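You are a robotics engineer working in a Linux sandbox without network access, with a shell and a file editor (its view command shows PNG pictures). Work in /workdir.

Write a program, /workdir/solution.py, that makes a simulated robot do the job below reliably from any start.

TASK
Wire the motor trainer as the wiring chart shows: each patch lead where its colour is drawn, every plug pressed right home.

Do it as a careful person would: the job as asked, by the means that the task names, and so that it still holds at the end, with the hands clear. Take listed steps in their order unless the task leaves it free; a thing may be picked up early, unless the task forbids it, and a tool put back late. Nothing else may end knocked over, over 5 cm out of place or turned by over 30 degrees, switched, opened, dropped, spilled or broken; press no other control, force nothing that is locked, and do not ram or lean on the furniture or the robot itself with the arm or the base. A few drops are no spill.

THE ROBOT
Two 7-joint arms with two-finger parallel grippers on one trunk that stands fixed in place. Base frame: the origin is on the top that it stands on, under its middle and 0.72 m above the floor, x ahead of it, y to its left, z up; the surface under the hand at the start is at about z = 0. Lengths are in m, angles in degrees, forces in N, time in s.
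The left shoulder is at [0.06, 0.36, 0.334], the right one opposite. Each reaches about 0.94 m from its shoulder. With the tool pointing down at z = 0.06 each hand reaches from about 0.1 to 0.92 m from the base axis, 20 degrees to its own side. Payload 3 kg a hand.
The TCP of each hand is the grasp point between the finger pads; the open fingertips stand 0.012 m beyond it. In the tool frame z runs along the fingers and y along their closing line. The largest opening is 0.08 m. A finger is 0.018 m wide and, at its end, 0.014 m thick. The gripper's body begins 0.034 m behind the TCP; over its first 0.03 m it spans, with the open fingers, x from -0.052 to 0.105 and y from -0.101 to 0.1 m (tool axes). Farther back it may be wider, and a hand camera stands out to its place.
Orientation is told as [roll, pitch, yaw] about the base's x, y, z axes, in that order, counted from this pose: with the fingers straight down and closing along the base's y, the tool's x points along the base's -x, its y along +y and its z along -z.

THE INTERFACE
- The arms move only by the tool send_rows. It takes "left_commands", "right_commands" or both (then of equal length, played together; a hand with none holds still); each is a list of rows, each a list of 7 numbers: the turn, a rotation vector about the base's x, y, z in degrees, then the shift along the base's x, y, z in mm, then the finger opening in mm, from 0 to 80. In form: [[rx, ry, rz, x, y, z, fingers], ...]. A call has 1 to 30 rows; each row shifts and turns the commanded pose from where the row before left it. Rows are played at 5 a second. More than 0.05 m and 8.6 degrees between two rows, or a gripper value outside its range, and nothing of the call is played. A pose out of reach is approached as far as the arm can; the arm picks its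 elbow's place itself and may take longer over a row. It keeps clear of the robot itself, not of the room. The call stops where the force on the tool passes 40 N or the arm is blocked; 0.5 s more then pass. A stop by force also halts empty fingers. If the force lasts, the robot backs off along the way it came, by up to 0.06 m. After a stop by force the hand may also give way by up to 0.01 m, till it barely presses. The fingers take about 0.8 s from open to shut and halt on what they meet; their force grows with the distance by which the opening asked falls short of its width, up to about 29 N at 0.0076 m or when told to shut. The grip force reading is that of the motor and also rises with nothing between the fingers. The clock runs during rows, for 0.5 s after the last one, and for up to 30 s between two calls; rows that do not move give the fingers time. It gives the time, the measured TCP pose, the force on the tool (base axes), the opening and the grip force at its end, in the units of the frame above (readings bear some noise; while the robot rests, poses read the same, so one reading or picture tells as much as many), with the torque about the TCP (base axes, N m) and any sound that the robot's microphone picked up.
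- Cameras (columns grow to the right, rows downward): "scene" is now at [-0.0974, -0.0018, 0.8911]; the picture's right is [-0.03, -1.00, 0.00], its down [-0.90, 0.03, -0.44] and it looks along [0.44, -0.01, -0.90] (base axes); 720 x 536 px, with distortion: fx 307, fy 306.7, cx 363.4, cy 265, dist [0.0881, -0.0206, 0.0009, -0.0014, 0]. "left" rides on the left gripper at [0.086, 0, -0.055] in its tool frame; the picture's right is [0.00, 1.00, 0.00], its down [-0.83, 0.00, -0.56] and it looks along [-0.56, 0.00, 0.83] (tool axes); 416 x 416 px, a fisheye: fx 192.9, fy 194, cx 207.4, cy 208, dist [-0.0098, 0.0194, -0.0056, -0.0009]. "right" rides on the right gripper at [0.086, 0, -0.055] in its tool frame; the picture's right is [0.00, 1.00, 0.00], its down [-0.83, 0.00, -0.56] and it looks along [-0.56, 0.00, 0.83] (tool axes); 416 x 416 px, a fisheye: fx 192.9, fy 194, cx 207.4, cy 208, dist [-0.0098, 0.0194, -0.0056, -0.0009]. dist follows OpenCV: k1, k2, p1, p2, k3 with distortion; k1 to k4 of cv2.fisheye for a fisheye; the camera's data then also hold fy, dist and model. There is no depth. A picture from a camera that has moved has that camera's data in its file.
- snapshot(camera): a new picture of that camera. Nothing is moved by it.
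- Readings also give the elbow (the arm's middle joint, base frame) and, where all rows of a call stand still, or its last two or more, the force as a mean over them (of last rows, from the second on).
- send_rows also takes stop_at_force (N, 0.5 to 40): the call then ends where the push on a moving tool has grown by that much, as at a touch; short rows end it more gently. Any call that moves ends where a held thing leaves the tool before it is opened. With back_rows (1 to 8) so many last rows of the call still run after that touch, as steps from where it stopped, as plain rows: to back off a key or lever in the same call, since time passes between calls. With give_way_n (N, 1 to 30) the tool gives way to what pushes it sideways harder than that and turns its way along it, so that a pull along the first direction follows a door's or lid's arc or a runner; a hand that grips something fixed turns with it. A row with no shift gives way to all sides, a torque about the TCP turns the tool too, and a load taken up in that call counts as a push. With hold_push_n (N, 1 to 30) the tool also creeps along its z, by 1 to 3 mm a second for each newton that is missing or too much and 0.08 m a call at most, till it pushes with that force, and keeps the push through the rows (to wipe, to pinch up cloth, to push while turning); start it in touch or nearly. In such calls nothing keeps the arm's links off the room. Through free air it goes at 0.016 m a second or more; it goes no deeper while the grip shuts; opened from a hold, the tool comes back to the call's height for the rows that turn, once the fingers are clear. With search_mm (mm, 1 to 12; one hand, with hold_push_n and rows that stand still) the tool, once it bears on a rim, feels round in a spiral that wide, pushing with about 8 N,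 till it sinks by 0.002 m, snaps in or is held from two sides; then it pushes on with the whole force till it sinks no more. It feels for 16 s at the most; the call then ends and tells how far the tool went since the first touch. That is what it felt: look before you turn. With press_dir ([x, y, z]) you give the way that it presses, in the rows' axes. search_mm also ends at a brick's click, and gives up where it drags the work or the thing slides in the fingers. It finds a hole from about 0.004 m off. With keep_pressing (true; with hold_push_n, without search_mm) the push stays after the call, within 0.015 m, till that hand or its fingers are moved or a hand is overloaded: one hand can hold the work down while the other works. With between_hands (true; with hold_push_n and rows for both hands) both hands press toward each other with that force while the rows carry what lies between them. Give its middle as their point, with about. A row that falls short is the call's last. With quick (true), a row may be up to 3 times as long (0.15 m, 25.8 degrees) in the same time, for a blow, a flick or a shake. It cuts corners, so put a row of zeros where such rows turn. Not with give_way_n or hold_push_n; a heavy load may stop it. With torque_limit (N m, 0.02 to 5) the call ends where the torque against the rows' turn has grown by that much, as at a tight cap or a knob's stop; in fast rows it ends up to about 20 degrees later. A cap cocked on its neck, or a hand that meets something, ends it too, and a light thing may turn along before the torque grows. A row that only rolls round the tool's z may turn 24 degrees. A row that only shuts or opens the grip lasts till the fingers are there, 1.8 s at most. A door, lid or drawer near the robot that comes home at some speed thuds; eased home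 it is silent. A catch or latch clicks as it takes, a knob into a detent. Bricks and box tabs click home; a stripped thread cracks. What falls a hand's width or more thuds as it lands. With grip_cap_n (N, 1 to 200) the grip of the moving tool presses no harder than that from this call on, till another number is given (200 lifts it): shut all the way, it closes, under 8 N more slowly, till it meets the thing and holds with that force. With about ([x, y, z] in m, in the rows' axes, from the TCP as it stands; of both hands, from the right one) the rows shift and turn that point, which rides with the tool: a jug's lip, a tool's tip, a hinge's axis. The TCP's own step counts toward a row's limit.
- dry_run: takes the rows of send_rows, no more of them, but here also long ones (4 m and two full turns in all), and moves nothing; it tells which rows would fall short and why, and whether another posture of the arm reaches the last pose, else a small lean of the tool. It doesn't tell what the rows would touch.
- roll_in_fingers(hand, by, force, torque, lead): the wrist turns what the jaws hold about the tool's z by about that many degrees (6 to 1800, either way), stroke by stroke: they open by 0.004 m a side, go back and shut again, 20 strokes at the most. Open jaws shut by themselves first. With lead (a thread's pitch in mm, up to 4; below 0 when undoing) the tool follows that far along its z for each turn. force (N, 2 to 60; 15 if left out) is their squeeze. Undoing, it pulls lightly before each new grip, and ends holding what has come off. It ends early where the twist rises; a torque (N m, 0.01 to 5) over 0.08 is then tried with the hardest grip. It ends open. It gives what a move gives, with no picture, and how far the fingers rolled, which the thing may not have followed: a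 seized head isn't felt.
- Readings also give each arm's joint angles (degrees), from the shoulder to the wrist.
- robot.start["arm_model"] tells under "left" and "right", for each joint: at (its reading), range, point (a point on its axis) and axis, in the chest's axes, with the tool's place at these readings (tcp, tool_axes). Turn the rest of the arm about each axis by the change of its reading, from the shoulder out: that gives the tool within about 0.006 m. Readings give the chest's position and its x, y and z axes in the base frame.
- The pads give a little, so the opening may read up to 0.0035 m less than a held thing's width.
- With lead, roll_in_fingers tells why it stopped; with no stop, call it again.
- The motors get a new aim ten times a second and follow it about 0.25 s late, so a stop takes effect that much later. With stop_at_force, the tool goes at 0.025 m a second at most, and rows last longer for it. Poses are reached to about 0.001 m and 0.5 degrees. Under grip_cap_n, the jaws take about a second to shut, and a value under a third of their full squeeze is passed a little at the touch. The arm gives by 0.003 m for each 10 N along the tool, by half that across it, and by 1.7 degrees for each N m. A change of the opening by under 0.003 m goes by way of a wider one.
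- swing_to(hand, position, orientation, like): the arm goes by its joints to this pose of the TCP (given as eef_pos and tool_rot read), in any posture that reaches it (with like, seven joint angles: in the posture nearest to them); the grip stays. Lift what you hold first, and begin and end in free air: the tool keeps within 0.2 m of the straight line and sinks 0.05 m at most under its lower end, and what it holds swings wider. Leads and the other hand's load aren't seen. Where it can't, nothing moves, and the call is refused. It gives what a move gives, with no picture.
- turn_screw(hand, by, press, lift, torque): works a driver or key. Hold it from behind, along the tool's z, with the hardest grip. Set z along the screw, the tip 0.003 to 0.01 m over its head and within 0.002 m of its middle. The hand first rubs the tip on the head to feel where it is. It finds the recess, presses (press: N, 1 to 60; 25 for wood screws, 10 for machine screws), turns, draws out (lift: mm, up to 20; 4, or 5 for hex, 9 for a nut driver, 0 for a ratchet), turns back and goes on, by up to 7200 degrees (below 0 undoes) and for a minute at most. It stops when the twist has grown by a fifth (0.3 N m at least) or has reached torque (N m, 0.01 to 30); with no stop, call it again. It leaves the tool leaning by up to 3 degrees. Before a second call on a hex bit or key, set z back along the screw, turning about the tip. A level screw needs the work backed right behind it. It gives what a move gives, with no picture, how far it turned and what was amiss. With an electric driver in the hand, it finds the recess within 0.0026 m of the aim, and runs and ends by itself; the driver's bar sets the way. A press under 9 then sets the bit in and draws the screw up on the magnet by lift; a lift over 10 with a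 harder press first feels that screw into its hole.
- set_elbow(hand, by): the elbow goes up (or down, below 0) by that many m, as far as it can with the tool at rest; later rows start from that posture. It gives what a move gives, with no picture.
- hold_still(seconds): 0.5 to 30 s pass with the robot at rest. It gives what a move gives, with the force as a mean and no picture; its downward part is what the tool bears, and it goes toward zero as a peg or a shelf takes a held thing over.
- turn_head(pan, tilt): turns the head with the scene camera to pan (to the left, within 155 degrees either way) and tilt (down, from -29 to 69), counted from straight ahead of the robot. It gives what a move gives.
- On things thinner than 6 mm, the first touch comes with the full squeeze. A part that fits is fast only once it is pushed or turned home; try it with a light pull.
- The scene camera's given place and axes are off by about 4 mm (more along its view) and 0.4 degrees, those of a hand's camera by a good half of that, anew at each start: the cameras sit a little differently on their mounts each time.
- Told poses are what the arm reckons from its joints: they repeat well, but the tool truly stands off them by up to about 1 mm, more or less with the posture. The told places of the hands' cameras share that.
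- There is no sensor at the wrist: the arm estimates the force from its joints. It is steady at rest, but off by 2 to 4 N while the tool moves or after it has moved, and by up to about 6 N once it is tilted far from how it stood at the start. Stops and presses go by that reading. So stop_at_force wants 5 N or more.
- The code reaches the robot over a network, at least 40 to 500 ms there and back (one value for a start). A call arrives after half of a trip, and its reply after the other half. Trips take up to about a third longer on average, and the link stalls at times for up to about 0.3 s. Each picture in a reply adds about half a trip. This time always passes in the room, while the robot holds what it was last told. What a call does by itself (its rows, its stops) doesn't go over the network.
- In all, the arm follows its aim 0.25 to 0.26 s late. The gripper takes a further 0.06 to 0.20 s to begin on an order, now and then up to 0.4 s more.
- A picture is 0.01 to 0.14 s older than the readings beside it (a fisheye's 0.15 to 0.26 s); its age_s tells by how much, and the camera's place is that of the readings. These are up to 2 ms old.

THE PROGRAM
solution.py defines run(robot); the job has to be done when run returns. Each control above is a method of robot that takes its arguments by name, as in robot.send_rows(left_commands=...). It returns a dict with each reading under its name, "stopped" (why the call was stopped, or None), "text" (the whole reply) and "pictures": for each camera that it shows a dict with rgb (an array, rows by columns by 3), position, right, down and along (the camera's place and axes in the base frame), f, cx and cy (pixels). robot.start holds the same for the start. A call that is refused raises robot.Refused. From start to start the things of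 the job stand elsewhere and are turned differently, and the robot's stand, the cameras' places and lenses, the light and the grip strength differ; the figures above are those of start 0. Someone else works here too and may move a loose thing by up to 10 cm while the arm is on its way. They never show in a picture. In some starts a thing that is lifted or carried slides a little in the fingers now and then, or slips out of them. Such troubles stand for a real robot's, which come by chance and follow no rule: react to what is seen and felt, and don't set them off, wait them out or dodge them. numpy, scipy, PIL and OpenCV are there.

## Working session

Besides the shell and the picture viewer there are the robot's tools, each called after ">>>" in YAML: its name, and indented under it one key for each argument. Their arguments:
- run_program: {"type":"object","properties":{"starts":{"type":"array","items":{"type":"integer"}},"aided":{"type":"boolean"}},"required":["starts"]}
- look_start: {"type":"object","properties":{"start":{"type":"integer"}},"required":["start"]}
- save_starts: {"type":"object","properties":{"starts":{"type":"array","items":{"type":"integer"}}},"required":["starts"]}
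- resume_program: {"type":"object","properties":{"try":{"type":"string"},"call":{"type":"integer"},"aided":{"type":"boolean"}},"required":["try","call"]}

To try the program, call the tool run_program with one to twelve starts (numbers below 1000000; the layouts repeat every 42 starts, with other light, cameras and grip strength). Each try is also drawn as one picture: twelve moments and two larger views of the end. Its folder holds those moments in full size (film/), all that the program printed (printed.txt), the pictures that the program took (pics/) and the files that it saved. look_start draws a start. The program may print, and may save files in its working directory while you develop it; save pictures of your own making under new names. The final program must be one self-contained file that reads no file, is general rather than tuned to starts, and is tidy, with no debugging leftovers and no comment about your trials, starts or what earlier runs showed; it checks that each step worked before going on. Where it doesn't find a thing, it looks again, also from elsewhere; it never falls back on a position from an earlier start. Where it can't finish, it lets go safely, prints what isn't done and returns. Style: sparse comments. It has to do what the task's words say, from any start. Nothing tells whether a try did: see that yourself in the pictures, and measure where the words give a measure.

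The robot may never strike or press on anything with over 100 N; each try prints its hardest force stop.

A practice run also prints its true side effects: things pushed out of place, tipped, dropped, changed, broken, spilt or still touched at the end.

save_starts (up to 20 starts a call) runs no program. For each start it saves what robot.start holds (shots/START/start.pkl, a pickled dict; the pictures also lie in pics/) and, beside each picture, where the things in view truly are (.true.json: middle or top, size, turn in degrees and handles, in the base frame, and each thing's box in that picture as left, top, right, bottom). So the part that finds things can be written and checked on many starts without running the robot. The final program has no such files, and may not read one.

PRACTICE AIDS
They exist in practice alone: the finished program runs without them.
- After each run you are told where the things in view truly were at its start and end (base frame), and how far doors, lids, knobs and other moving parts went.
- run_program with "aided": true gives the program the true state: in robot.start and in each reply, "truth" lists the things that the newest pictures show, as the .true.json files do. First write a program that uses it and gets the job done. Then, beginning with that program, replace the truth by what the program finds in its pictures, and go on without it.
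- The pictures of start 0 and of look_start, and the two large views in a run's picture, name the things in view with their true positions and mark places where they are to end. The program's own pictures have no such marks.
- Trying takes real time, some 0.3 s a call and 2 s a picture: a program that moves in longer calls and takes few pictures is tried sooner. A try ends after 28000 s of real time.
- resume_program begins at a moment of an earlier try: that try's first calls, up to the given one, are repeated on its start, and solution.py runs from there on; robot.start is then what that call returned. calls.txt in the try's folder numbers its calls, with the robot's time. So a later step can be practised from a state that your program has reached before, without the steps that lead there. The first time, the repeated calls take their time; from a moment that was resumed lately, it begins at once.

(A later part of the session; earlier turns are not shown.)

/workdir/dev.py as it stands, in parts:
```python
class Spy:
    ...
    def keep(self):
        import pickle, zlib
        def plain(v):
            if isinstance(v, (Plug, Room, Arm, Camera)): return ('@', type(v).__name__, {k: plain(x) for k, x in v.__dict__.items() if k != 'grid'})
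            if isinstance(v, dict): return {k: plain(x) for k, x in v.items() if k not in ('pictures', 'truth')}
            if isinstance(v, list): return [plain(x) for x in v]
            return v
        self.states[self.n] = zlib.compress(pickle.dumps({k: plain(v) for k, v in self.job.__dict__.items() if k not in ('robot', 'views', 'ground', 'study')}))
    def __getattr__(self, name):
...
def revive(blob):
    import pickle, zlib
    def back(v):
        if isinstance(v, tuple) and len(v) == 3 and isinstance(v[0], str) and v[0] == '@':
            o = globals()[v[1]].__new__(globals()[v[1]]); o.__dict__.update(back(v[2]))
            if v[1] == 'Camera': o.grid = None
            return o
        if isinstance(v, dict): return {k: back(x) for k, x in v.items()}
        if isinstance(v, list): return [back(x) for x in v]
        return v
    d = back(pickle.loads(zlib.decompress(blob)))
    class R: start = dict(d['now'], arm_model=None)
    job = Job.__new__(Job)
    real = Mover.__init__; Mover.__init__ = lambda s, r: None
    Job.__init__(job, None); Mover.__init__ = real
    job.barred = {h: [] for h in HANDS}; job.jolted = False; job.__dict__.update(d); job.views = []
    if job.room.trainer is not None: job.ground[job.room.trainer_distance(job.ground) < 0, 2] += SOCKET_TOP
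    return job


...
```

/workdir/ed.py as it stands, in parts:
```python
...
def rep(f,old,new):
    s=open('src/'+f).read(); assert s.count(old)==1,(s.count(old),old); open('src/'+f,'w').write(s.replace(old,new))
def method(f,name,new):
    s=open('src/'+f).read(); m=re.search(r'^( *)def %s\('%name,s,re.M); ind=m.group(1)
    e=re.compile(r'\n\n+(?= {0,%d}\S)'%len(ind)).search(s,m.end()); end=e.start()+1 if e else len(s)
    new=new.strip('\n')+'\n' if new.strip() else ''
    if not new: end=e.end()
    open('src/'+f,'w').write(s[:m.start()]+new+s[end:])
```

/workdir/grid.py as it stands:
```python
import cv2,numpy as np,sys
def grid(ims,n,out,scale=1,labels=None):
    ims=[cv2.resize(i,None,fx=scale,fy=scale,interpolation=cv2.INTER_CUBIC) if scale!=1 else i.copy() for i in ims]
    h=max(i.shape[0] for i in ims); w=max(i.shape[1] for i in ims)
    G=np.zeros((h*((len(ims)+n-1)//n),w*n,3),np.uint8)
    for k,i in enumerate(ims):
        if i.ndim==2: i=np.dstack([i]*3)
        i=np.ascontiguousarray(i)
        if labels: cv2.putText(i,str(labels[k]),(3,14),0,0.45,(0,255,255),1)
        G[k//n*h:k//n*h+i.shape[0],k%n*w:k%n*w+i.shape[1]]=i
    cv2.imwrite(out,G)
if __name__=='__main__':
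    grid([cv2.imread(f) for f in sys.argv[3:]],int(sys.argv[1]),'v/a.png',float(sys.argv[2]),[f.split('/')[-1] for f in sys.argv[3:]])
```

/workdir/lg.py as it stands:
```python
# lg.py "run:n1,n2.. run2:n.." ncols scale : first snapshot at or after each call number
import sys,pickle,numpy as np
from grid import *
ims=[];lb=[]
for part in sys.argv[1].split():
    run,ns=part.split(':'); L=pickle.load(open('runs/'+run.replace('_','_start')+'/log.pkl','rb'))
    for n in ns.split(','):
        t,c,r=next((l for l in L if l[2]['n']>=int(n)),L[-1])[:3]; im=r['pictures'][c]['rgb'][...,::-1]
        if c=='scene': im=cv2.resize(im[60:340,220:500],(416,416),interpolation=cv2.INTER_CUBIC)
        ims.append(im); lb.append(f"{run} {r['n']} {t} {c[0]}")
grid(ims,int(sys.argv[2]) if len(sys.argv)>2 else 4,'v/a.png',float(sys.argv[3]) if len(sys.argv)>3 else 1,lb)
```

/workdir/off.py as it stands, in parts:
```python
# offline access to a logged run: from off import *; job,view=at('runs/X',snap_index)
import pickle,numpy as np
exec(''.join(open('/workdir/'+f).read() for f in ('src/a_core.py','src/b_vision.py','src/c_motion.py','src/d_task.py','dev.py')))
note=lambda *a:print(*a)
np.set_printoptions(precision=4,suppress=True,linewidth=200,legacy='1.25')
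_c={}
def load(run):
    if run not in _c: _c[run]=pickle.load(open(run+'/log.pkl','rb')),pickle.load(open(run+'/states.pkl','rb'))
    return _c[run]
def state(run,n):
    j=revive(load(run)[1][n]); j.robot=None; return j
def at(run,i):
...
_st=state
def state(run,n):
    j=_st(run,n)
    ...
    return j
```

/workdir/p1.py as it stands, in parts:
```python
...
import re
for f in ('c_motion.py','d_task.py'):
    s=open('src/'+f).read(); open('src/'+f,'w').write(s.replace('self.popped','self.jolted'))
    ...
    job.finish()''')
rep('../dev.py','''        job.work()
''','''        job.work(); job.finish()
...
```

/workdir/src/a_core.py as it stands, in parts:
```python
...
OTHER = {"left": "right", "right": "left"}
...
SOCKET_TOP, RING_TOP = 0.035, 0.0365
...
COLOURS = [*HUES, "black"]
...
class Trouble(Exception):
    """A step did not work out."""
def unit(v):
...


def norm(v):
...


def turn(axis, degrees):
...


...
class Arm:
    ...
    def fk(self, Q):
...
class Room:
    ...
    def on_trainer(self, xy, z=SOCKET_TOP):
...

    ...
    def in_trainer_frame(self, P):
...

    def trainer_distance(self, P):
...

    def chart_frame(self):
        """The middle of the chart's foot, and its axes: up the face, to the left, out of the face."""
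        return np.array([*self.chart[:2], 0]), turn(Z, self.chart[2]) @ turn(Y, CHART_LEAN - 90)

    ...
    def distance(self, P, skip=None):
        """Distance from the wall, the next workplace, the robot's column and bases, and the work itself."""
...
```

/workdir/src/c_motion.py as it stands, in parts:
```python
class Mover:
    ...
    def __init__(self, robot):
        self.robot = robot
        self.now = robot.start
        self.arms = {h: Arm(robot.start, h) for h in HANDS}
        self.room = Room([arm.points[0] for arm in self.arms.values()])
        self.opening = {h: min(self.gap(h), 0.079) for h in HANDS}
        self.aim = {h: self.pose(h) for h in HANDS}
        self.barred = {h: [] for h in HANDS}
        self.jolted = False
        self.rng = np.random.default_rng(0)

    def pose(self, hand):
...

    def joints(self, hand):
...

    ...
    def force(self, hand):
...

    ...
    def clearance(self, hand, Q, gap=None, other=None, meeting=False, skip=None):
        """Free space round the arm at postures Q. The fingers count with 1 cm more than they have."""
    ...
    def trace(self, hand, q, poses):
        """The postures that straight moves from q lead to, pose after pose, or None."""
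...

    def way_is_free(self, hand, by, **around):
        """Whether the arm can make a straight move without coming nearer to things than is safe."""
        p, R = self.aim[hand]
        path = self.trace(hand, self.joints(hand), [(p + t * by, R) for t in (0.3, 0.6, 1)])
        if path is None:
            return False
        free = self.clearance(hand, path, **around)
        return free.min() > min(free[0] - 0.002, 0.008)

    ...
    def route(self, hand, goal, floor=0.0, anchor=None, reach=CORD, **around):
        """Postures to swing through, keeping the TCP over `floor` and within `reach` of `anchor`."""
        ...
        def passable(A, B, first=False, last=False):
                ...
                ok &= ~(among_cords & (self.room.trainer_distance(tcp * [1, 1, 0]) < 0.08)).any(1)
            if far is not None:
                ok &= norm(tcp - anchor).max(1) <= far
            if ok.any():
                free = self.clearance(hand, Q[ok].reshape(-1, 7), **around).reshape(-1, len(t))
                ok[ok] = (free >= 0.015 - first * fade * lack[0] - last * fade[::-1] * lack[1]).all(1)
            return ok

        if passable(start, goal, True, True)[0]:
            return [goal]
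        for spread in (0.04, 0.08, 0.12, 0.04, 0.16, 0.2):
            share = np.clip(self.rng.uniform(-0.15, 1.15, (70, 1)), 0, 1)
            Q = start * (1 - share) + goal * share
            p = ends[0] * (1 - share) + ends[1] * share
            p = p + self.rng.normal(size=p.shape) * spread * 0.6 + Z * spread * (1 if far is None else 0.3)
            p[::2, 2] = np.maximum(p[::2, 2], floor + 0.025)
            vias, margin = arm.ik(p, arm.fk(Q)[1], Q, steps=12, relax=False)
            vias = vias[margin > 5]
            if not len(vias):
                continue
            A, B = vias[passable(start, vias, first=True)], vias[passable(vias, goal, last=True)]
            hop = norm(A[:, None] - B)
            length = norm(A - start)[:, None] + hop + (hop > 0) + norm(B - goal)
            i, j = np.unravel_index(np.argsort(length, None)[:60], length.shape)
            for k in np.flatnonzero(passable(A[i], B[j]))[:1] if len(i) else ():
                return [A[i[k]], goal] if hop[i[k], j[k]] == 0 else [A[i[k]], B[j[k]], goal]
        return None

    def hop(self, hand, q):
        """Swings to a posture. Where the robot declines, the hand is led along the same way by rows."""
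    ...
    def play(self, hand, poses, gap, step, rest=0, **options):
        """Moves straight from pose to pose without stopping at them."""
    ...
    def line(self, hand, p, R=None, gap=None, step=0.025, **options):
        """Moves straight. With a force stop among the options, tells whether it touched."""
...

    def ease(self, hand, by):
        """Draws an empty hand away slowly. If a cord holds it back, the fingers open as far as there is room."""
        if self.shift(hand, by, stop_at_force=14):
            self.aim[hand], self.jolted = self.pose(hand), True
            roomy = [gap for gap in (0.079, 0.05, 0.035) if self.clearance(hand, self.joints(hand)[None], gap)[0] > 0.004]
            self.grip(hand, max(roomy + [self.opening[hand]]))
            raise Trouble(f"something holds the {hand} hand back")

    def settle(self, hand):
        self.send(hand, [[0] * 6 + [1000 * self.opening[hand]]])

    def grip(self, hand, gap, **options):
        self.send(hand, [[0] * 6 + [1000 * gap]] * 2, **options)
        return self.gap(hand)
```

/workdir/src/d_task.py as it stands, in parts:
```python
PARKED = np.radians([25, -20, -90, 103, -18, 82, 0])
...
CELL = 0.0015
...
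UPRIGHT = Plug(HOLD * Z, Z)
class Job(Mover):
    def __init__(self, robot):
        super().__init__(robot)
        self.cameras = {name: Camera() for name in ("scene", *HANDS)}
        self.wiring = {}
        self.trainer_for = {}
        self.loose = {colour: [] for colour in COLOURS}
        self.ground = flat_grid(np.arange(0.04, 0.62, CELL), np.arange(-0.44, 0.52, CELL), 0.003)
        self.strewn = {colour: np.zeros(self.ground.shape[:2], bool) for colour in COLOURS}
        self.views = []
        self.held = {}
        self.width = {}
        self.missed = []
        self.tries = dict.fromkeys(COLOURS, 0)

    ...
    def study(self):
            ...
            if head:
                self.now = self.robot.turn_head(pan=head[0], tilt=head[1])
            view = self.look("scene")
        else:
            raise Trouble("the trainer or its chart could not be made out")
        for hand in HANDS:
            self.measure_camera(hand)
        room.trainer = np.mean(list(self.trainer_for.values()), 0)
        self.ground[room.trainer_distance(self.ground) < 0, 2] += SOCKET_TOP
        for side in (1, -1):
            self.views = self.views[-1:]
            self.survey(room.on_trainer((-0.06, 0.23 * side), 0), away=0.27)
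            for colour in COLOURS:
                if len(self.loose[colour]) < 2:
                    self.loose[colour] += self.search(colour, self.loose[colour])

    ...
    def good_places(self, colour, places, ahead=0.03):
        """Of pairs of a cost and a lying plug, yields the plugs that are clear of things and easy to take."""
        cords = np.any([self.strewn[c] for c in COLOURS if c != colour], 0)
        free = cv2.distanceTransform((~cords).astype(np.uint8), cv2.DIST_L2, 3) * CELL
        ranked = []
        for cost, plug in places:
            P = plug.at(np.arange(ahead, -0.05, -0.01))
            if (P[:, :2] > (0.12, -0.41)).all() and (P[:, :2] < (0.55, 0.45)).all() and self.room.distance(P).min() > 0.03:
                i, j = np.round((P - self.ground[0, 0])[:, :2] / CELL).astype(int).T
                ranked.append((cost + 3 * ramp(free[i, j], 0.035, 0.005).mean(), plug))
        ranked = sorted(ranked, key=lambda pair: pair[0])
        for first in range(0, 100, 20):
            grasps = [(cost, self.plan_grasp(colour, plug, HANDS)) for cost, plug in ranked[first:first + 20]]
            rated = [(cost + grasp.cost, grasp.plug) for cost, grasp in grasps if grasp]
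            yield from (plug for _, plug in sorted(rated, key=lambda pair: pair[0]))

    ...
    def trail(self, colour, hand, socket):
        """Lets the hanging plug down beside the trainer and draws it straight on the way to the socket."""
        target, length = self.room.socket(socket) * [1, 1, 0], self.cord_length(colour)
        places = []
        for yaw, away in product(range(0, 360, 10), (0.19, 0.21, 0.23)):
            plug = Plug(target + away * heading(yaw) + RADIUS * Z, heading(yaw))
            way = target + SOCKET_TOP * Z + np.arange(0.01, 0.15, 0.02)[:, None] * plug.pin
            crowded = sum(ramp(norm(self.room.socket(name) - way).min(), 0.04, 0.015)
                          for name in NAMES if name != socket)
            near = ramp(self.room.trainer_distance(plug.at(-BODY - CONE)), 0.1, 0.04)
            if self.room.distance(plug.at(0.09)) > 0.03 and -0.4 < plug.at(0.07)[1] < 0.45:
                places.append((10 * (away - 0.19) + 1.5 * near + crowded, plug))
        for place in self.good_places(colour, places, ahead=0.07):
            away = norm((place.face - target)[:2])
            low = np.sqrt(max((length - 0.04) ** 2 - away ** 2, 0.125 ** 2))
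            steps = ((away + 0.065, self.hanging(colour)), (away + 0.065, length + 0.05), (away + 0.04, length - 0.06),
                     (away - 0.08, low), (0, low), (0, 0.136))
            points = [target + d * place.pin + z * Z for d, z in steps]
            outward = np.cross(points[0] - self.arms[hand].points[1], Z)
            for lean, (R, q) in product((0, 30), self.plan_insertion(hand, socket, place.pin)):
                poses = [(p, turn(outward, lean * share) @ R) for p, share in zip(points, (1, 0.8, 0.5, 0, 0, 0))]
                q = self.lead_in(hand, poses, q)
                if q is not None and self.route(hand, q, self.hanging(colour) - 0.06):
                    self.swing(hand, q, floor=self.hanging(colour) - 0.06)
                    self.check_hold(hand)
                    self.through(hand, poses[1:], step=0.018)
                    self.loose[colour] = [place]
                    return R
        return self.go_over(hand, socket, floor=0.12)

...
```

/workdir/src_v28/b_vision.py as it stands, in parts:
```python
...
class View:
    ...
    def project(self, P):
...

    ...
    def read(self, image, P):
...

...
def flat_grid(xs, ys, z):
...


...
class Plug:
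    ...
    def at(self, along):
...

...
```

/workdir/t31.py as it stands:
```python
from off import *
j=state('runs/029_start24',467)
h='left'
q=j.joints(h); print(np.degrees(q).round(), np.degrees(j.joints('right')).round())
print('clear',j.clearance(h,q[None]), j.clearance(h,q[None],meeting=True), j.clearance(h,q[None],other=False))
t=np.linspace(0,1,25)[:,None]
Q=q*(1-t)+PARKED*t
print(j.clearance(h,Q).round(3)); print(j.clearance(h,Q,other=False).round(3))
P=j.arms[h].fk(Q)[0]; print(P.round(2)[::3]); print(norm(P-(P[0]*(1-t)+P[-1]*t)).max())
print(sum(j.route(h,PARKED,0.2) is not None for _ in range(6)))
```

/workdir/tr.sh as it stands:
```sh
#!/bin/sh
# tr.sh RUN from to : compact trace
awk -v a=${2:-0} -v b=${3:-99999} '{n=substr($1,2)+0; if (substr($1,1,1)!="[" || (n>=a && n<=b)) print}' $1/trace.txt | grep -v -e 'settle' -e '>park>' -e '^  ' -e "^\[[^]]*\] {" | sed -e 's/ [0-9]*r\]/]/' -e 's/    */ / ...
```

```bash
cd /workdir && cp -r src src_v29 && python3 - <<'E'
from ed import *
f='c_motion.py'
rep(f,"""        self.jolted = False
        self.rng""","""        self.routes = {}
        self.jolted = False
        self.rng""")
rep(f,"""        if passable(start, goal, True, True)[0]:
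            return [goal]
        for spread in (0.04, 0.08, 0.12, 0.04, 0.16, 0.2):
            share = np.clip(self.rng.uniform(-0.15, 1.15, (70, 1)), 0, 1)
            Q = start * (1 - share) + goal * share
            p = ends[0] * (1 - share) + ends[1] * share
            p = p""","""        key = (hand, *np.round(np.r_[start, goal], 1))
        for vias in ([], self.routes.get(key, [])):
            if all(passable(a, b, a is start, b is goal)[0] for a, b in zip([start, *vias], [*vias, goal])):
                return [*vias, goal]
        for spread, bow in ((0.04, 0), (0.08, 0), (0.12, 0), (0.06, 1), (0.04, 0), (0.16, 0), (0.12, 0.6), (0.2, 0)):
            share = np.clip(self.rng.uniform(-0.15, 1.15, (70, 1)), 0, 1)
            Q = start * (1 - share) + goal * share
            p = (1 - bow) * (ends[0] * (1 - share) + ends[1] * share) + bow * arm.fk(Q)[0]
            p = p""")
rep(f,"""                return [A[i[k]], goal] if hop[i[k], j[k]] == 0 else [A[i[k]], B[j[k]], goal]
""","""                self.routes[key] = [A[i[k]]] if hop[i[k], j[k]] == 0 else [A[i[k]], B[j[k]]]
                return [*self.routes[key], goal]
""")
rep('../dev.py',"job.jolted = False; job.__dict__","job.jolted = False; job.routes = {}; job.__dict__")
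rep('../dev.py',"'ground', 'study')","'ground', 'study', 'routes')")
E
cat >> t31.py <<'E'
import time
for _ in range(6):
    j.routes={}; t0=time.time(); r=j.route(h,PARKED,0.2); print(r and len(r), round(time.time()-t0,2))
E
python3 t31.py | tail -7
```

```text
6
None 0.7
3 0.62
None 0.78
3 0.77
None 0.7
None 0.77
```

```bash
cd /workdir && for r in runs/025* runs/026* runs/027* runs/028* runs/029*; do n=$(grep -c "insert>rise" $r/trace.txt); s=$(grep -c "insert>sweep" $r/trace.txt); t=$(grep "trail>go_over" $r/trace.txt | awk -F'[][ ]' '{if($2>p+5)printf "%s ",$2; p=$2}'); d=$(grep "draw_in>go_over" $r/trace.txt | awk -F'[][ ]' '{if($2>p+5)printf "%s ",$2; p=$2}'); echo "$r rise:$n sweep:$s trailfb: $t drawfb: $d $(grep 'insert>rise' $r/trace.txt | awk -F'[][ ]' '{printf "@%s ",$2}')"; done; cat t30.py
```

```text
runs/025_start0 rise:2 sweep:8 trailfb:  drawfb:  @594 @622 
runs/025_start12 rise:1 sweep:4 trailfb:  drawfb:  @502 
runs/025_start14 rise:0 sweep:6 trailfb:  drawfb:  
runs/025_start16 rise:0 sweep:0 trailfb:  drawfb:  
runs/025_start18 rise:1 sweep:8 trailfb:  drawfb:  @227 
runs/025_start2 rise:6 sweep:30 trailfb:  drawfb:  @291 @816 @844 @965 @1091 @1161 
runs/025_start22 rise:0 sweep:0 trailfb:  drawfb:  
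runs/025_start27 rise:1 sweep:16 trailfb:  drawfb:  @2391 
runs/025_start3 rise:21 sweep:92 trailfb:  drawfb:  @507 @852 @909 @1052 @1081 @1112 @1184 @1538 @1610 @1638 @1667 @1804 @1895 @1926 @1957 @2143 @2173 @2204 @2450 @2622 @2785 
runs/025_start4 rise:1 sweep:4 trailfb:  drawfb:  @617 
runs/025_start5 rise:3 sweep:14 trailfb:  drawfb:  @423 @530 @1164 
runs/025_start9 rise:0 sweep:0 trailfb:  drawfb:  
runs/026_start10 rise:0 sweep:0 trailfb:  drawfb:  
runs/026_start13 rise:0 sweep:0 trailfb:  drawfb:  
runs/026_start14 rise:0 sweep:0 trailfb:  drawfb:  
runs/026_start3 rise:0 sweep:0 trailfb:  drawfb:  
runs/027_start14 rise:1 sweep:6 trailfb:  drawfb:  @228 
runs/027_start15 rise:0 sweep:0 trailfb:  drawfb:  
runs/027_start18 rise:0 sweep:0 trailfb:  drawfb:  
runs/027_start19 rise:4 sweep:16 trailfb:  drawfb:  @146 @175 @577 @702 
runs/027_start2 rise:0 sweep:2 trailfb:  drawfb:  
runs/027_start27 rise:0 sweep:2 trailfb:  drawfb:  
runs/027_start3 rise:0 sweep:0 trailfb:  drawfb:  
runs/027_start7 rise:1 sweep:6 trailfb:  drawfb:  @344 
runs/028_start11 rise:0 sweep:0 trailfb:  drawfb:  
runs/028_start19 rise:0 sweep:0 trailfb: 551  drawfb:  
runs/028_start20 rise:0 sweep:0 trailfb:  drawfb:  
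runs/028_start25 rise:1 sweep:4 trailfb:  drawfb:  @184 
runs/028_start38 rise:2 sweep:12 trailfb: 666 715  drawfb:  @851 @919 
runs/028_start7 rise:0 sweep:0 trailfb:  drawfb:  
runs/029_start17 rise:1 sweep:10 trailfb: 460 517 746 869 900 930 961 991  drawfb: 573  @1096 
runs/029_start21 rise:0 sweep:0 trailfb:  drawfb:  
runs/029_start24 rise:3 sweep:14 trailfb:  drawfb:  @154 @669 @699 
runs/029_start26 rise:0 sweep:4 trailfb:  drawfb:  
runs/029_start38 rise:0 sweep:0 trailfb:  drawfb:  
runs/029_start6 rise:0 sweep:2 trailfb: 70 300 502  drawfb: 595  
from off import *
import time
j=state('runs/028_start38',668)
j0=state('runs/028_start38',657)
j.now=dict(j.now); j.now['right_joint angles']=j0.now['right_joint angles']
j.swing=lambda h,q,**k: print('swing',np.degrees(q),j.arms[h].fk(q[None])[0], len(j.route(h,q,**k) or []))
j.check_hold=lambda h:None
j.through=lambda h,p,step: print([ (a,b[:,2]) for a,b in p])
t=time.time(); j.trail('yellow','right','PWM'); print(time.time()-t)
# the low swing
j=state('runs/028_start38',516)
g=j.plan_grasp('black',j.loose['black'][0],['right'])
for k in range(8):
    t=time.time(); p=j.route('right',g.q,floor=0.17); print(None if p is None else j.arms['right'].fk(np.array(p))[0].round(3).tolist(), round(time.time()-t,2))
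```

```bash
cd /workdir && awk -F'[][ ]' '$2>=640 && $2<=725' runs/029_start24/trace.txt | grep -E "snap [0-9]|short|felt|=====|swing" | cut -c1-150; python3 lg.py "029_24:130,140,148,158,165 029_24:645,655,663,672,685,693,702 028_25:160,170,178,188" 4 1.0
```

```text
[641 1124s 1048r] snap 88 left insert>feel_home
[647 1132s 1064r] felt [0.0017 0.002 ]
[649 1135s 1068r] short [ 0.001  -0.0014  0.016 ] False
[650 1140s 1077r] short [0.0031 0.002  0.0061] False
[651 1141s 1079r] short [0.0029 0.002  0.0046] False
[655 1150s 1095r] snap 89 left insert
[657 1153s 1099r] short [ 0.0006 -0.0005  0.0157] False
[658 1158s 1110r] short [0.0032 0.0019 0.0057] False
[659 1160s 1111r] short [0.003  0.0019 0.004 ] False
[663 1173s 1134r] snap 90 left insert
[665 1176s 1138r] short [-0.0001 -0.0003  0.0156] False
[666 1181s 1147r] short [0.0027 0.0017 0.0047] False
[667 1182s 1149r] short [0.0025 0.0016 0.0016] True
[670 1190s 1161r]     insert>go_over>swing l [0.3876, 0.0976, 0.1358] [0, 0, -135] F [2.3, 1.4, 0.9] gap 0.0109 
[672 1192s 1165r] snap 91 left insert>feel_home
[678 1201s 1176r] felt [0.0011 0.0013]
[680 1203s 1180r] short [ 0.0009 -0.0007  0.0158] False
[681 1208s 1187r] short [-0.0008 -0.0024  0.0059] False
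[682 1209s 1188r] short [-0.0009 -0.0022  0.0044] False
[686 1218s 1206r] snap 92 left insert
[688 1221s 1211r] short [ 0.0005 -0.0009  0.0016] True
[689 1222s 1213r] short [ 0.0007 -0.0007  0.0016] True
[693 1236s 1234r] snap 93 left insert
[695 1238s 1237r] short [ 0.0001 -0.0001  0.0172] False
[696 1242s 1243r] short [0.0017 0.0003 0.0017] True
[697 1243s 1244r] short [0.0017 0.0002 0.0017] True
[700 1251s 1254r]     insert>go_over>swing l [0.3872, 0.0979, 0.136] [0, 0, 45] F [0.3, 1.1, 1.2] gap 0.0109 
[702 1252s 1257r] snap 94 left insert>feel_home
[708 1261s 1267r] felt [0.005 0.005]
[710 1263s 1270r] short [-0.0003  0.0004  0.0156] False
[711 1267s 1277r] short [ 0.0001 -0.0015  0.0053] False
[712 1268s 1279r] short [ 0.0002 -0.0012  0.0021] True
[716 1278s 1293r] snap 95 left insert
[718 1280s 1297r] short [ 0.0002 -0.0008  0.0021] True
[719 1282s 1299r] short [ 0.0007 -0.0007  0.0003] True
[725 1294s 1307r] snap 96 left insert>let_go
```

View /workdir/v/a.png

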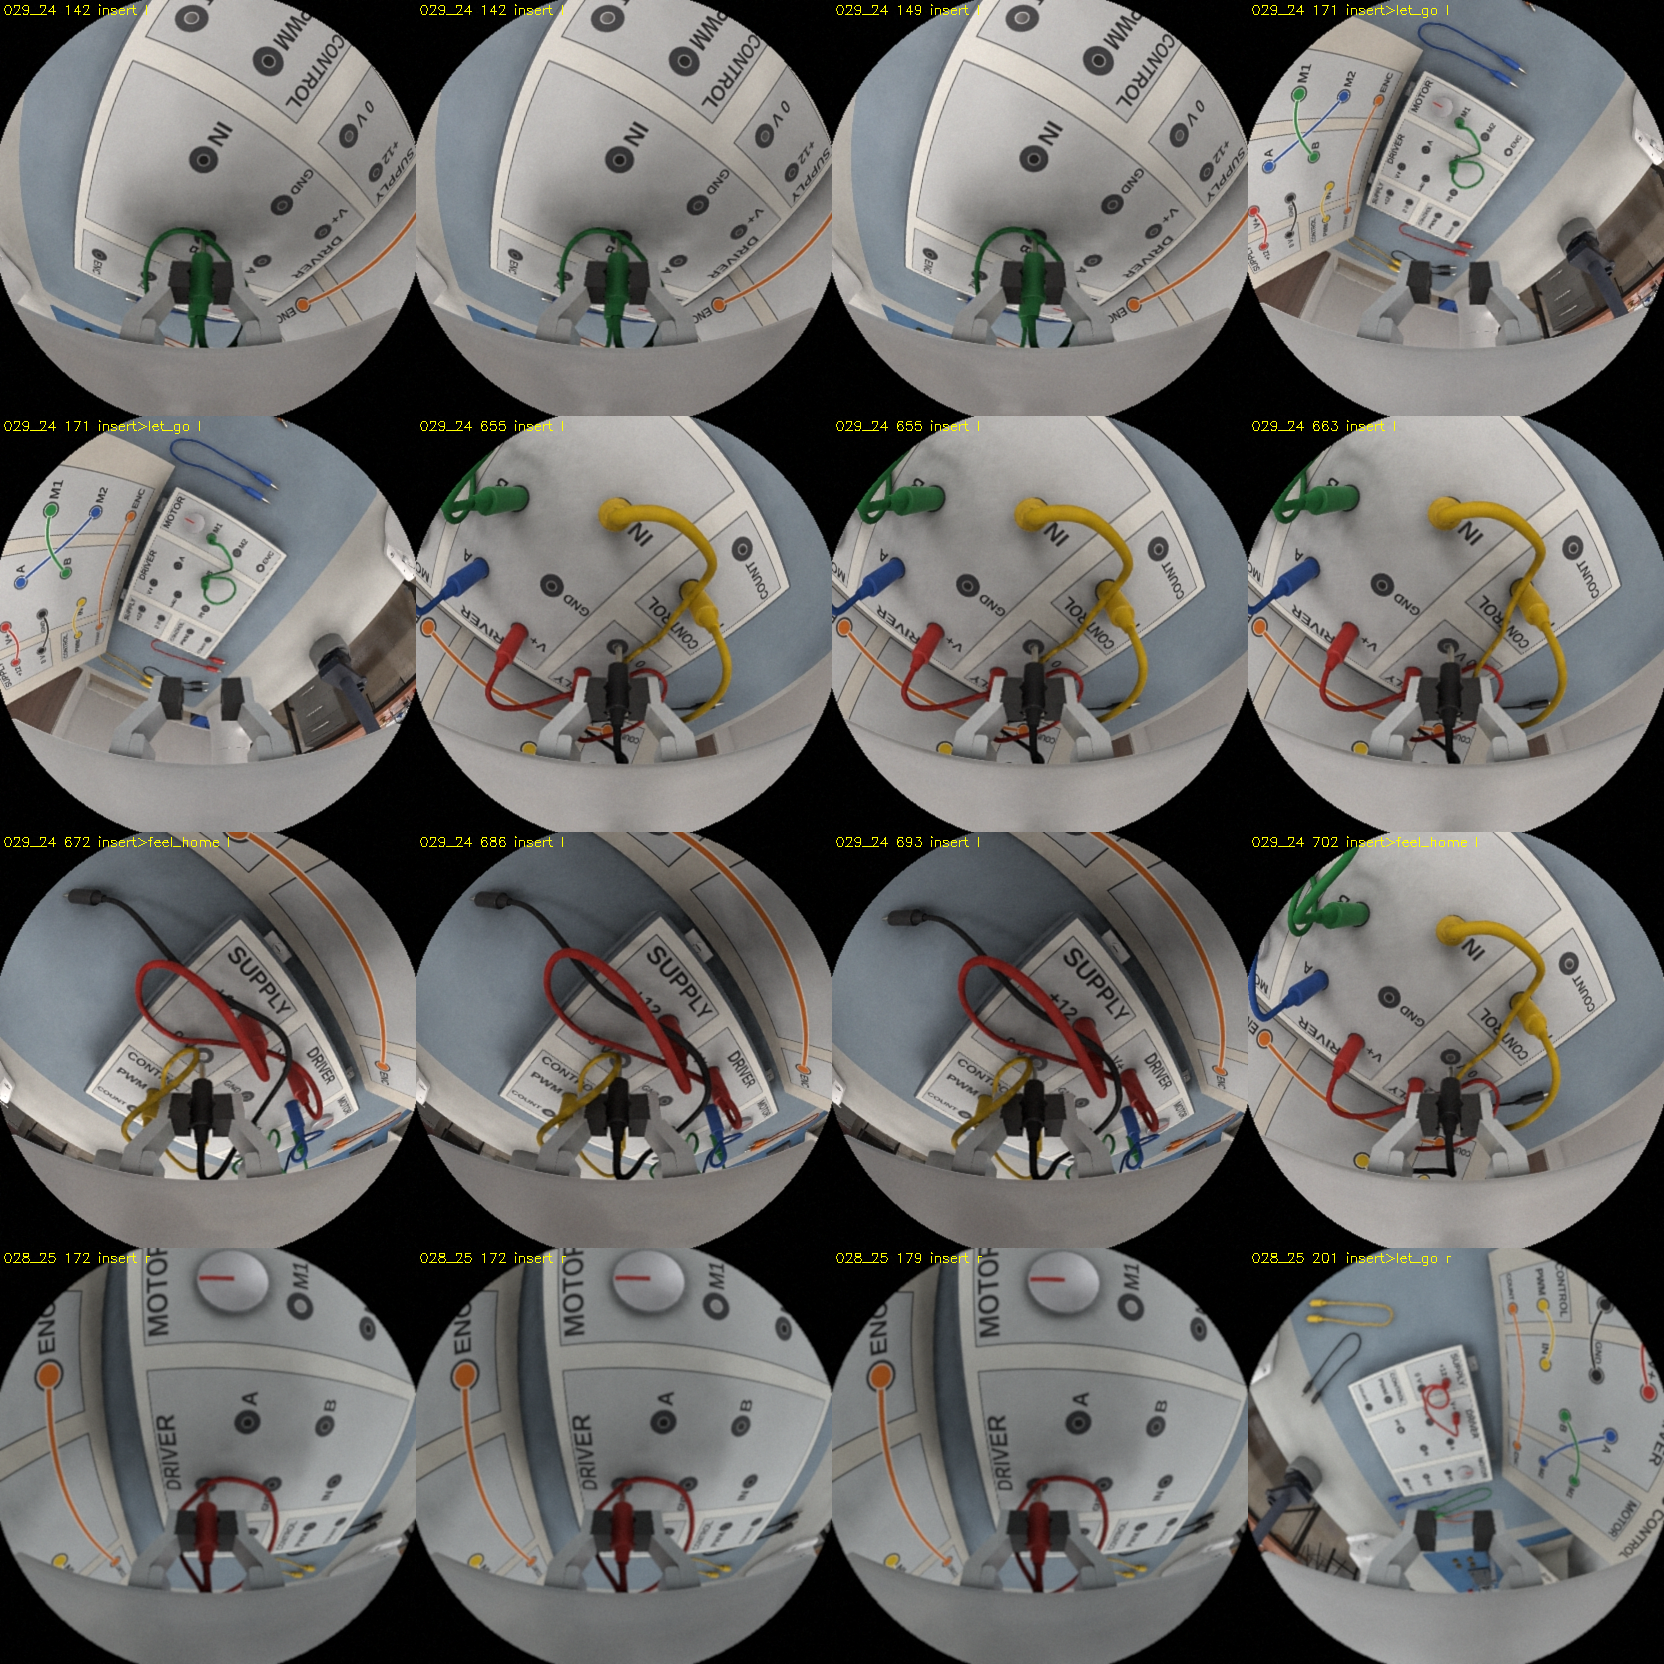

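```bash
cd /workdir && ls runs/029_start17/pics | head -5; python3 - <<'E'
import pickle,cv2,numpy as np
from off import *
ims=[]
for r in ('runs/029_start17','runs/029_start38'):
    j,v=at(r,0)
    im=load(r)[0][0][2]['pictures']['scene']['rgb'][...,::-1].copy()
    im=cv2.resize(im,None,fx=1.3,fy=1.3)
    for y in (-0.47,0.43,0.53):
        P=j.room.on_trainer(np.array([(x,y) for x in np.arange(-0.3,0.31,0.02)]),0)
        for u in v.project(P) if hasattr(v,'project') else []:
            cv2.circle(im,tuple((np.array(u[:2])*1.3).astype(int)),1,(0,0,255),-1)
    ims.append(im); print(j.room.trainer)
cv2.imwrite('v/a.png',np.hstack(ims))
E
grep -n "def " src/b_vision.py
```

```text
000_left.json
000_left.png
000_right.json
000_right.png
000_scene.json
[ 0.36  0.12 -1.5 ]
[ 0.318  0.074 -1.5  ]
3:def ramp(x, low, high):
7:def climb(score, x, spread, rounds=12, n=120):
24:def box_depth(origin, rays, low, high):
36:    def __init__(self):
45:    def __init__(self, picture, camera, robot):
55:    def place(self, mount):
61:    def bend(self, q):
75:    def project(self, P):
78:    def local_rays(self, uv):
87:    def rays(self, uv):
90:    def read(self, image, P):
97:    def blot(self, image, centres, radii, values):
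110:    def survey(self, room):
145:    def sees(self, P, slack=0.002):
148:    def shade(self):
157:    def likeness(self, colour):
177:def pieces_by(view, colour, other):
190:def flat_grid(xs, ys, z):
194:def place_layout(pose):
198:def find_trainer(view):
216:def find_socket(view, near):
231:def calibrate(views, trainer):
245:        def errors(x):
260:def learn_white(view, room):
266:def chart_dots(poses):
275:def find_chart(view):
282:    def score(poses):
292:def read_chart(view, pose):
303:def plug_outline():
315:def plug_evidence(clues, F, U, blur=0.0):
340:def cord_evidence(clues, F, U):
352:def tilted(u, angles):
359:    def __init__(self, face, pin, score=0.0):
362:    def at(self, along):
366:    def middle(self):
370:def resting(room, F, U):
379:def fit_plug(clues, plug, room):
380:    def unpack(x):
384:    def score(x, blur):
395:def thick_spots(clues, room, within, heights):
423:def find_plugs(views, colour, room, within, count=2, known=()):
427:    def explain(plug):
464:def find_cord(views, colour, room, rng):
```

View /workdir/v/a.png

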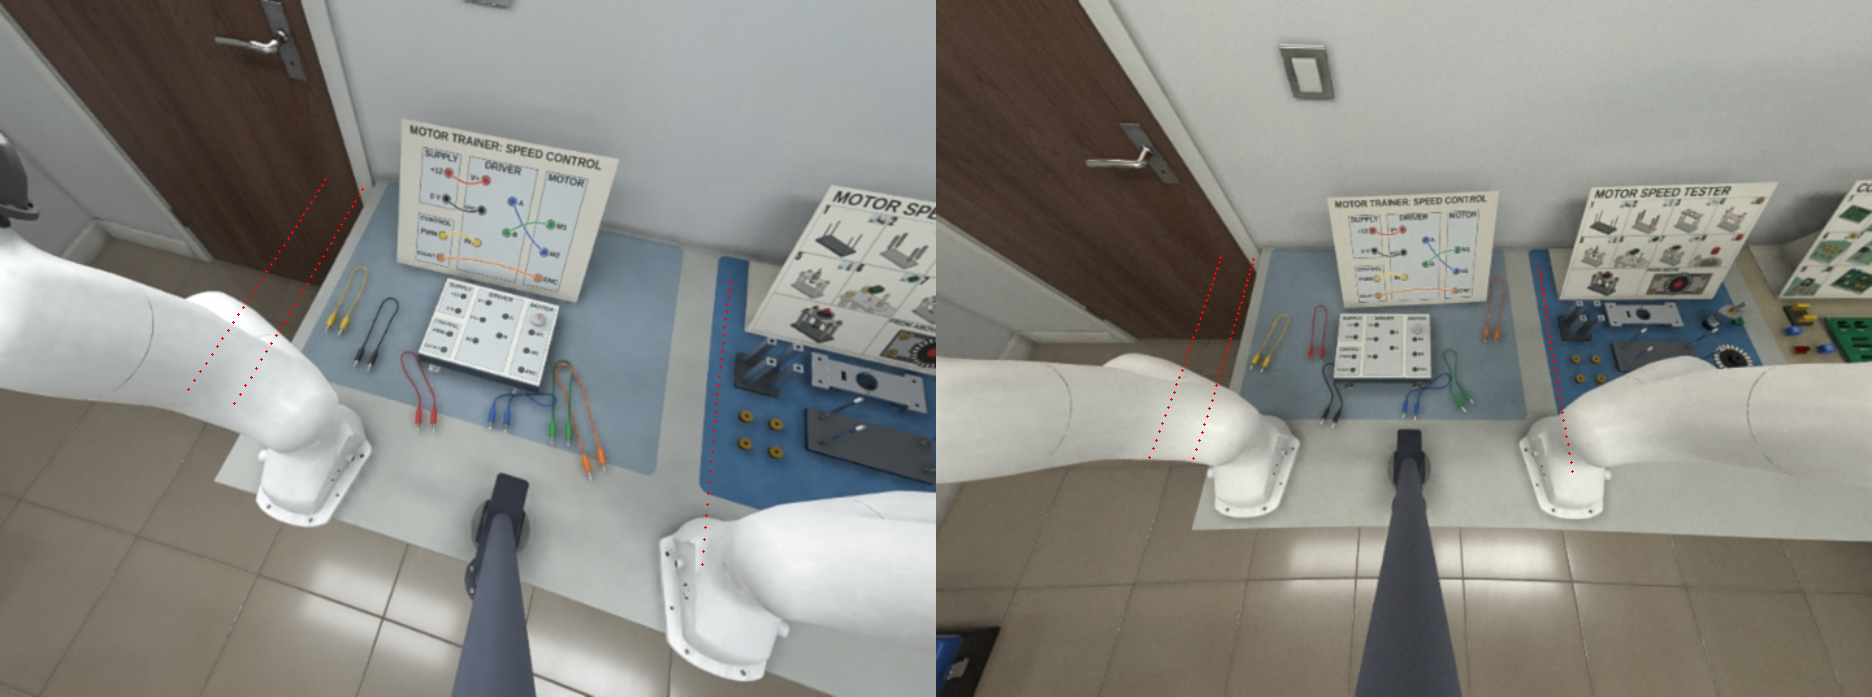

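```bash
cd /workdir && python3 - <<'E'
from ed import *
f='a_core.py'
rep(f,'''    def chart_frame(self):''','''    def on_bench(self, P):
        """Whether these points lie well inside the part of the bench that belongs to the job."""
        x, y, _ = self.in_trainer_frame(P).T
        return (P[:, 0] > 0.12).all() and (x < 0.185).all() and (np.abs(y + 0.02) < 0.4).all()

    def chart_frame(self):''')
f='d_task.py'
rep(f,"if (P[:, :2] > (0.12, -0.41)).all() and (P[:, :2] < (0.55, 0.45)).all() and self.room.distance(P).min() > 0.03:","if self.room.on_bench(P) and self.room.distance(P).min() > 0.03:")
rep(f,"if self.room.distance(plug.at(0.09)) > 0.03 and -0.4 < plug.at(0.07)[1] < 0.45:","if self.room.distance(plug.at(0.09)) > 0.03:")
rep(f,"""        self.ground = flat_grid(np.arange(0.04, 0.62, CELL), np.arange(-0.44, 0.52, CELL), 0.003)
        self.strewn = {colour: np.zeros(self.ground.shape[:2], bool) for colour in COLOURS}
""","""        self.ground = None
        self.strewn = {}
""")
rep(f,"""        self.ground[room.trainer_distance(self.ground) < 0, 2] += SOCKET_TOP
""","""        x, y, _ = room.trainer
        self.ground = flat_grid(np.arange(0.04, x + 0.26, CELL), y + np.arange(-0.46, 0.44, CELL), 0.003)
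        self.ground[room.trainer_distance(self.ground) < 0, 2] += SOCKET_TOP
        self.strewn = {colour: np.zeros(self.ground.shape[:2], bool) for colour in COLOURS}
""")
rep('../dev.py',"    if job.room.trainer is not None: job.ground[","""    if job.room.trainer is not None and job.strewn:
        x, y, _ = job.room.trainer
        job.ground = flat_grid(np.arange(0.04, 0.62, CELL), np.arange(-0.44, 0.52, CELL), 0.003)
        if job.ground.shape[:2] != job.strewn['red'].shape: job.ground = flat_grid(np.arange(0.04, x + 0.26, CELL), y + np.arange(-0.46, 0.44, CELL), 0.003)
        job.ground[""")
f='c_motion.py'
method(f,'way_is_free','''
    def way_is_free(self, hand, by, twist=0):
        """Whether the arm can make a straight move without coming nearer to things than is safe."""
        p, R = self.aim[hand]
        path = self.trace(hand, self.joints(hand), [(p + t * by, R @ turn(Z, t * twist)) for t in (0.25, 0.5, 0.75, 1)])
        if path is None:
            return False
        free = self.clearance(hand, path)
        return free.min() > min(free[0] - 0.002, 0.008)
''')
method(f,'ease','''
    def ease(self, hand, by):
        """Draws an empty hand away slowly. A cord that holds it back is given slack and twisted off the finger."""
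        (start, R), calm, twisted = self.aim[hand], self.force(hand), 0
        for twist in (0, 70, -70, 140, -140, None):
            stopped = self.line(hand, start + by, stop_at_force=9)
            if not stopped and min(norm(self.force(hand)), norm(self.force(hand) - calm)) < 7.5:
                return
            self.jolted |= twist != 0 or not stopped
            slack = np.clip((self.pose(hand)[0] - start) @ unit(by) - 0.025, -0.015, None)
            self.play(hand, [(start + slack * unit(by), self.aim[hand][1])], None, 0.01, stop_at_force=20)
            if twist and self.way_is_free(hand, np.zeros(3), twist - twisted):
                poses = [(self.aim[hand][0], R @ turn(Z, angle)) for angle in np.linspace(twisted, twist, 4)[1:]]
                self.play(hand, poses, None, 0.01)
                twisted = twist
            self.aim[hand] = self.pose(hand)
        raise Trouble(f"something holds the {hand} hand back")
''')
E
cat > t30.py <<'E'
from off import *
import time,sys
for run,n,col,h,s in (('029_start17',459,None,None,None),('029_start17',516,None,None,None),('029_start17',745,None,None,None),('029_start17',868,None,None,None),('029_start6',69,None,None,None),('029_start6',299,None,None,None),('029_start6',501,None,None,None),('028_start19',550,0,0,0)):
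    run='runs/'+run
    L=open(run+'/trace.txt').read().split('\n')
    i=next(i for i,l in enumerate(L) if l.startswith('[%d '%(n+1)) and 'trail' in l)
    h={'l':'left','r':'right'}[L[i].split('swing ')[1][0]]
    col=next(l for l in L[i::-1] if '=====' in l).split()[-1]
    s=next(l for l in L[i::-1] if '] cost' in l).split(' ',5)[-1]
    S=load(run)[1]; m=max(k for k in S if k<=n); j=state(run,m)
    j.now=dict(j.now); j.now[OTHER[h]+'_joint angles']=np.degrees(PARKED)
    j.held[h]=UPRIGHT
    j.swing=lambda h,q,**k: print('   swing',np.degrees(q).round(),j.arms[h].fk(q[None])[0])
    j.check_hold=lambda h:None
    j.through=lambda h,p,step: None
    j.go_over=lambda *a,**k: print('   FALLBACK')
    print(run,n,m,col,h,s)
    t=time.time(); j.trail(col,h,s); print('  ',round(time.time()-t,1))
E
python3 t30.py
```

```text
runs/029_start17 459 451 yellow right PWM
   swing [ 65.  53.  19.  33. -17.  65.  16.] [[0.3283 0.453  0.44  ]]
   1.7
runs/029_start17 516 506 yellow right NoneTraceback (most recent call last):
  File "/workdir/t30.py", line 18, in <module>
    t=time.time(); j.trail(col,h,s); print('  ',round(time.time()-t,1))
                   ~~~~~~~^^^^^^^^^
  File "<string>", line 1457, in trail
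  File "<string>", line 212, in socket
KeyError: 'None'
```

```bash
cd /workdir && python3 - <<'E'
s=open('t30.py').read()
s=s.replace("s=next(l for l in L[i::-1] if '] cost' in l)","s=next(l for l in L[i::-1] if '] cost' in l and 'None' not in l)")
open('t30.py','w').write(s)
E
python3 t30.py; sh tr.sh runs/029_start17 440 520 150 | grep -v "look\|swing\|settle" | head -70
```

```text
runs/029_start17 459 451 yellow right PWM
   swing [ 65.  53.  19.  33. -17.  65.  16.] [[0.3283 0.453  0.44  ]]
   1.6
runs/029_start17 516 506 yellow right PWM
   swing [ 65.  53.  19.  33. -17.  65. -14.] [[0.3283 0.4531 0.44  ]]
   2.4
runs/029_start17 745 737 red left +12
   swing [ -5. -32. -12. 133.  -6.  78.  46.] [[0.4244 0.4931 0.44  ]]
   0.9
runs/029_start17 868 861 red left V+
   swing [ -8. -44.  -4. 142.  -3.  82.  50.] [[0.3733 0.4327 0.44  ]]
   0.9
runs/029_start6 69 61 black left 0 V
   swing [-12. -38.  -8. 138.  -5.  80.  43.] [[0.3869 0.4938 0.44  ]]
   1.2
runs/029_start6 299 290 red left +12
   swing [-12. -41.  -7. 140.  -5.  81.  43.] [[0.3736 0.4894 0.44  ]]
   0.9
runs/029_start6 501 493 yellow right PWM
   swing [ 65.  54.  20.  31. -18.  66. -14.] [[0.3288 0.4536 0.44  ]]
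   1.8
runs/028_start19 550 542 orange left ENC
   swing [ 42.  24.  26.  69. -13.  59.   7.] [[ 0.4302 -0.3032  0.5348]]
   1.1
[440 742s] pick>line l [0.2713, 0.4584, 0.0367] [0, -11, 2] F [-0.2, 1.4, 0.1] gap 0.0148 
[441 744s] pick>line l [0.2721, 0.459, 0.015] [0, -11, 2] F [-1.8, 1.4, 1.4] gap 0.0148 
[442 745s] pick>grip l [0.272, 0.459, 0.015] [0, -11, 2] F [-2.0, 1.5, 1.1] gap 0.0024 
[443 746s] pick>line l [0.2715, 0.4587, 0.0549] [0, -11, 2] F [-0.8, 0.3, 0.3] gap 0.0024 
[444 747s] pick>rise>line l [0.2716, 0.459, 0.0799] [0, -11, 2] F [-1.2, 1.8, 0.2] gap 0.0024 
[447 754s] hand_over>grip r [0.2085, -0.8943, 0.4128] [2, 4, -61] F [0.9, -0.1, -0.5] gap 0.0256 
[451 760s] snap 68 right hand_over
[451 760s] in hand [ 0.0001 -0.0005 -0.0395] 0.7141256174296605
[451 760s] roll 135
[452 763s] hand_over>line r [0.4526, 0.0072, 0.5325] [19, 41, -38] F [0.2, 0.3, -0.3] gap 0.0256 
[453 764s] hand_over>line r [0.4514, 0.0204, 0.5021] [19, 42, -38] F [-0.4, -0.6, 1.7] gap 0.0256 
[454 766s] hand_over>line r [0.4499, 0.0337, 0.4726] [19, 41, -38] F [-1.0, -0.7, 1.2] gap 0.0256 
[455 767s] hand_over>grip r [0.4499, 0.0337, 0.4725] [19, 41, -38] F [-0.7, -1.0, 0.8] gap 0.0108 
[456 768s] hand_over>grip l [0.4412, 0.0627, 0.4523] [-32, -56, -56] F [0.3, 2.7, -3.5] gap 0.0216 
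[457 771s] hand_over>ease>line l [0.444, 0.1157, 0.4809] [-32, -56, -56] F [-1.5, 2.0, -2.3] gap 0.0216 
[461 781s] insert>feel_home>line r [0.329, 0.1973, 0.085] [0, 0, 15] F [0.9, 1.6, 1.1] gap 0.0108 
[462 781s] snap 69 right insert>feel_home
[463 782s] insert>feel_home>line r [0.3178, 0.188, 0.085] [0, 0, 15] F [2.7, 1.1, -0.3] gap 0.0108 
[464 785s] insert>feel_home>line r [0.318, 0.1888, 0.0715] [0, 0, 15] F [0.6, 0.0, 1.8] gap 0.0108 the force on the tool changed by as much as was ask
[465 786s] insert>feel_home>line r [0.3178, 0.1886, 0.079] [0, 0, 15] F [0.7, 2.1, -0.5] gap 0.0108 
[466 787s] insert>feel_home>line r [0.3427, 0.1974, 0.0846] [0, 0, 15] F [-0.8, 0.8, -1.6] gap 0.0108 
[467 789s] insert>feel_home>line r [0.3431, 0.1977, 0.0715] [0, 0, 15] F [0.4, 0.7, 0.9] gap 0.0108 the force on the tool changed by as much as was as
[468 790s] insert>feel_home>line r [0.3429, 0.1974, 0.0791] [0, 0, 15] F [0.5, 0.2, -1.3] gap 0.0108 
[468 790s] felt [-0.0005 -0.0005]
[469 791s] insert>press>line r [0.3289, 0.1971, 0.0774] [0, 0, 15] F [1.1, 1.9, 0.5] gap 0.0108 
[470 793s] insert>press>line r [0.3279, 0.1979, 0.0555] [0, 0, 15] F [0.3, 0.8, 1.1] gap 0.0108 heard: snap the force on the tool changed by as much a
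[470 793s] short [-0.0006  0.0003  0. ] True
[471 794s] insert>let_go>grip r [0.3283, 0.1978, 0.0556] [0, 0, 15] F [0.0, 0.5, 0.3] gap 0.02 
[472 796s] insert>let_go>ease>line r [0.329, 0.1976, 0.0798] [0, 0, 15] F [1.3, 2.0, -1.1] gap 0.02 
[473 798s] insert>let_go>ease>line r [0.2997, 0.1898, 0.1143] [0, 0, 15] F [0.8, 0.0, -1.7] gap 0.02 
[474 805s] insert>let_go>rise>ease>line r [0.2993, 0.1893, 0.2648] [0, 0, 15] F [1.5, 0.4, -1.4] gap 0.02 
[476 806s] snap 70 right insert>let_go
[481 816s] snap 71 left choose>locate>survey
[484 819s] snap 72 left choose>locate>survey
[490 831s] snap 73 right choose>locate>survey
[494 837s] snap 74 right choose>locate>survey
[499 848s] snap 75 left choose>locate>survey
[502 852s] snap 76 left choose>locate>survey
[506 857s] snap 77 left choose><genexpr>>lies_on
[506 857s] CROSS black 1.5 yellow 1
[506 857s] ===== yellow
[506 857s] yellow [(([0.474 , 0.0947, 0.0072]), ([ 0.0409, -0.9986, -0.0349]), 0.84)]
[506 857s] cost inf None
[509 864s] plug_anew>take_seated>grip r [0.2079, -0.8952, 0.4125] [2, 4, -61] F [0.6, 1.0, -0.6] gap 0.02 
[512 872s] plug_anew>take_seated>line r [0.3288, 0.1981, 0.0962] [0, 0, -120] F [1.6, 0.6, 2.0] gap 0.02 
[513 875s] plug_anew>take_seated>line r [0.3284, 0.1975, 0.0579] [0, 0, -120] F [0.6, 1.7, 0.5] gap 0.02 
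[514 876s] plug_anew>take_seated>grip r [0.3288, 0.1972, 0.0572] [0, 0, -120] F [1.5, 1.9, -1.8] gap 0.0108 
[515 879s] plug_anew>pull>line r [0.329, 0.1971, 0.0871] [0, 0, -120] F [0.4, 0.5, 0.3] gap 0.0108 heard: pop 
[516 882s] plug_anew>rise>line r [0.3287, 0.1967, 0.4397] [0, 0, -120] F [0.3, 1.9, -1.9] gap 0.0108 
[518 886s] plug_anew>insert>feel_home>line r [0.3289, 0.1973, 0.0847] [0, 0, -135] F [0.1, 1.2, -0.2] gap 0.0108 
[519 886s] snap 78 right plug_anew>insert>feel_home
[520 887s] plug_anew>insert>feel_home>line r [0.3393, 0.1887, 0.0846] [0, 0, -135] F [-0.2, 0.8, -0.3] gap 0.0108 
```

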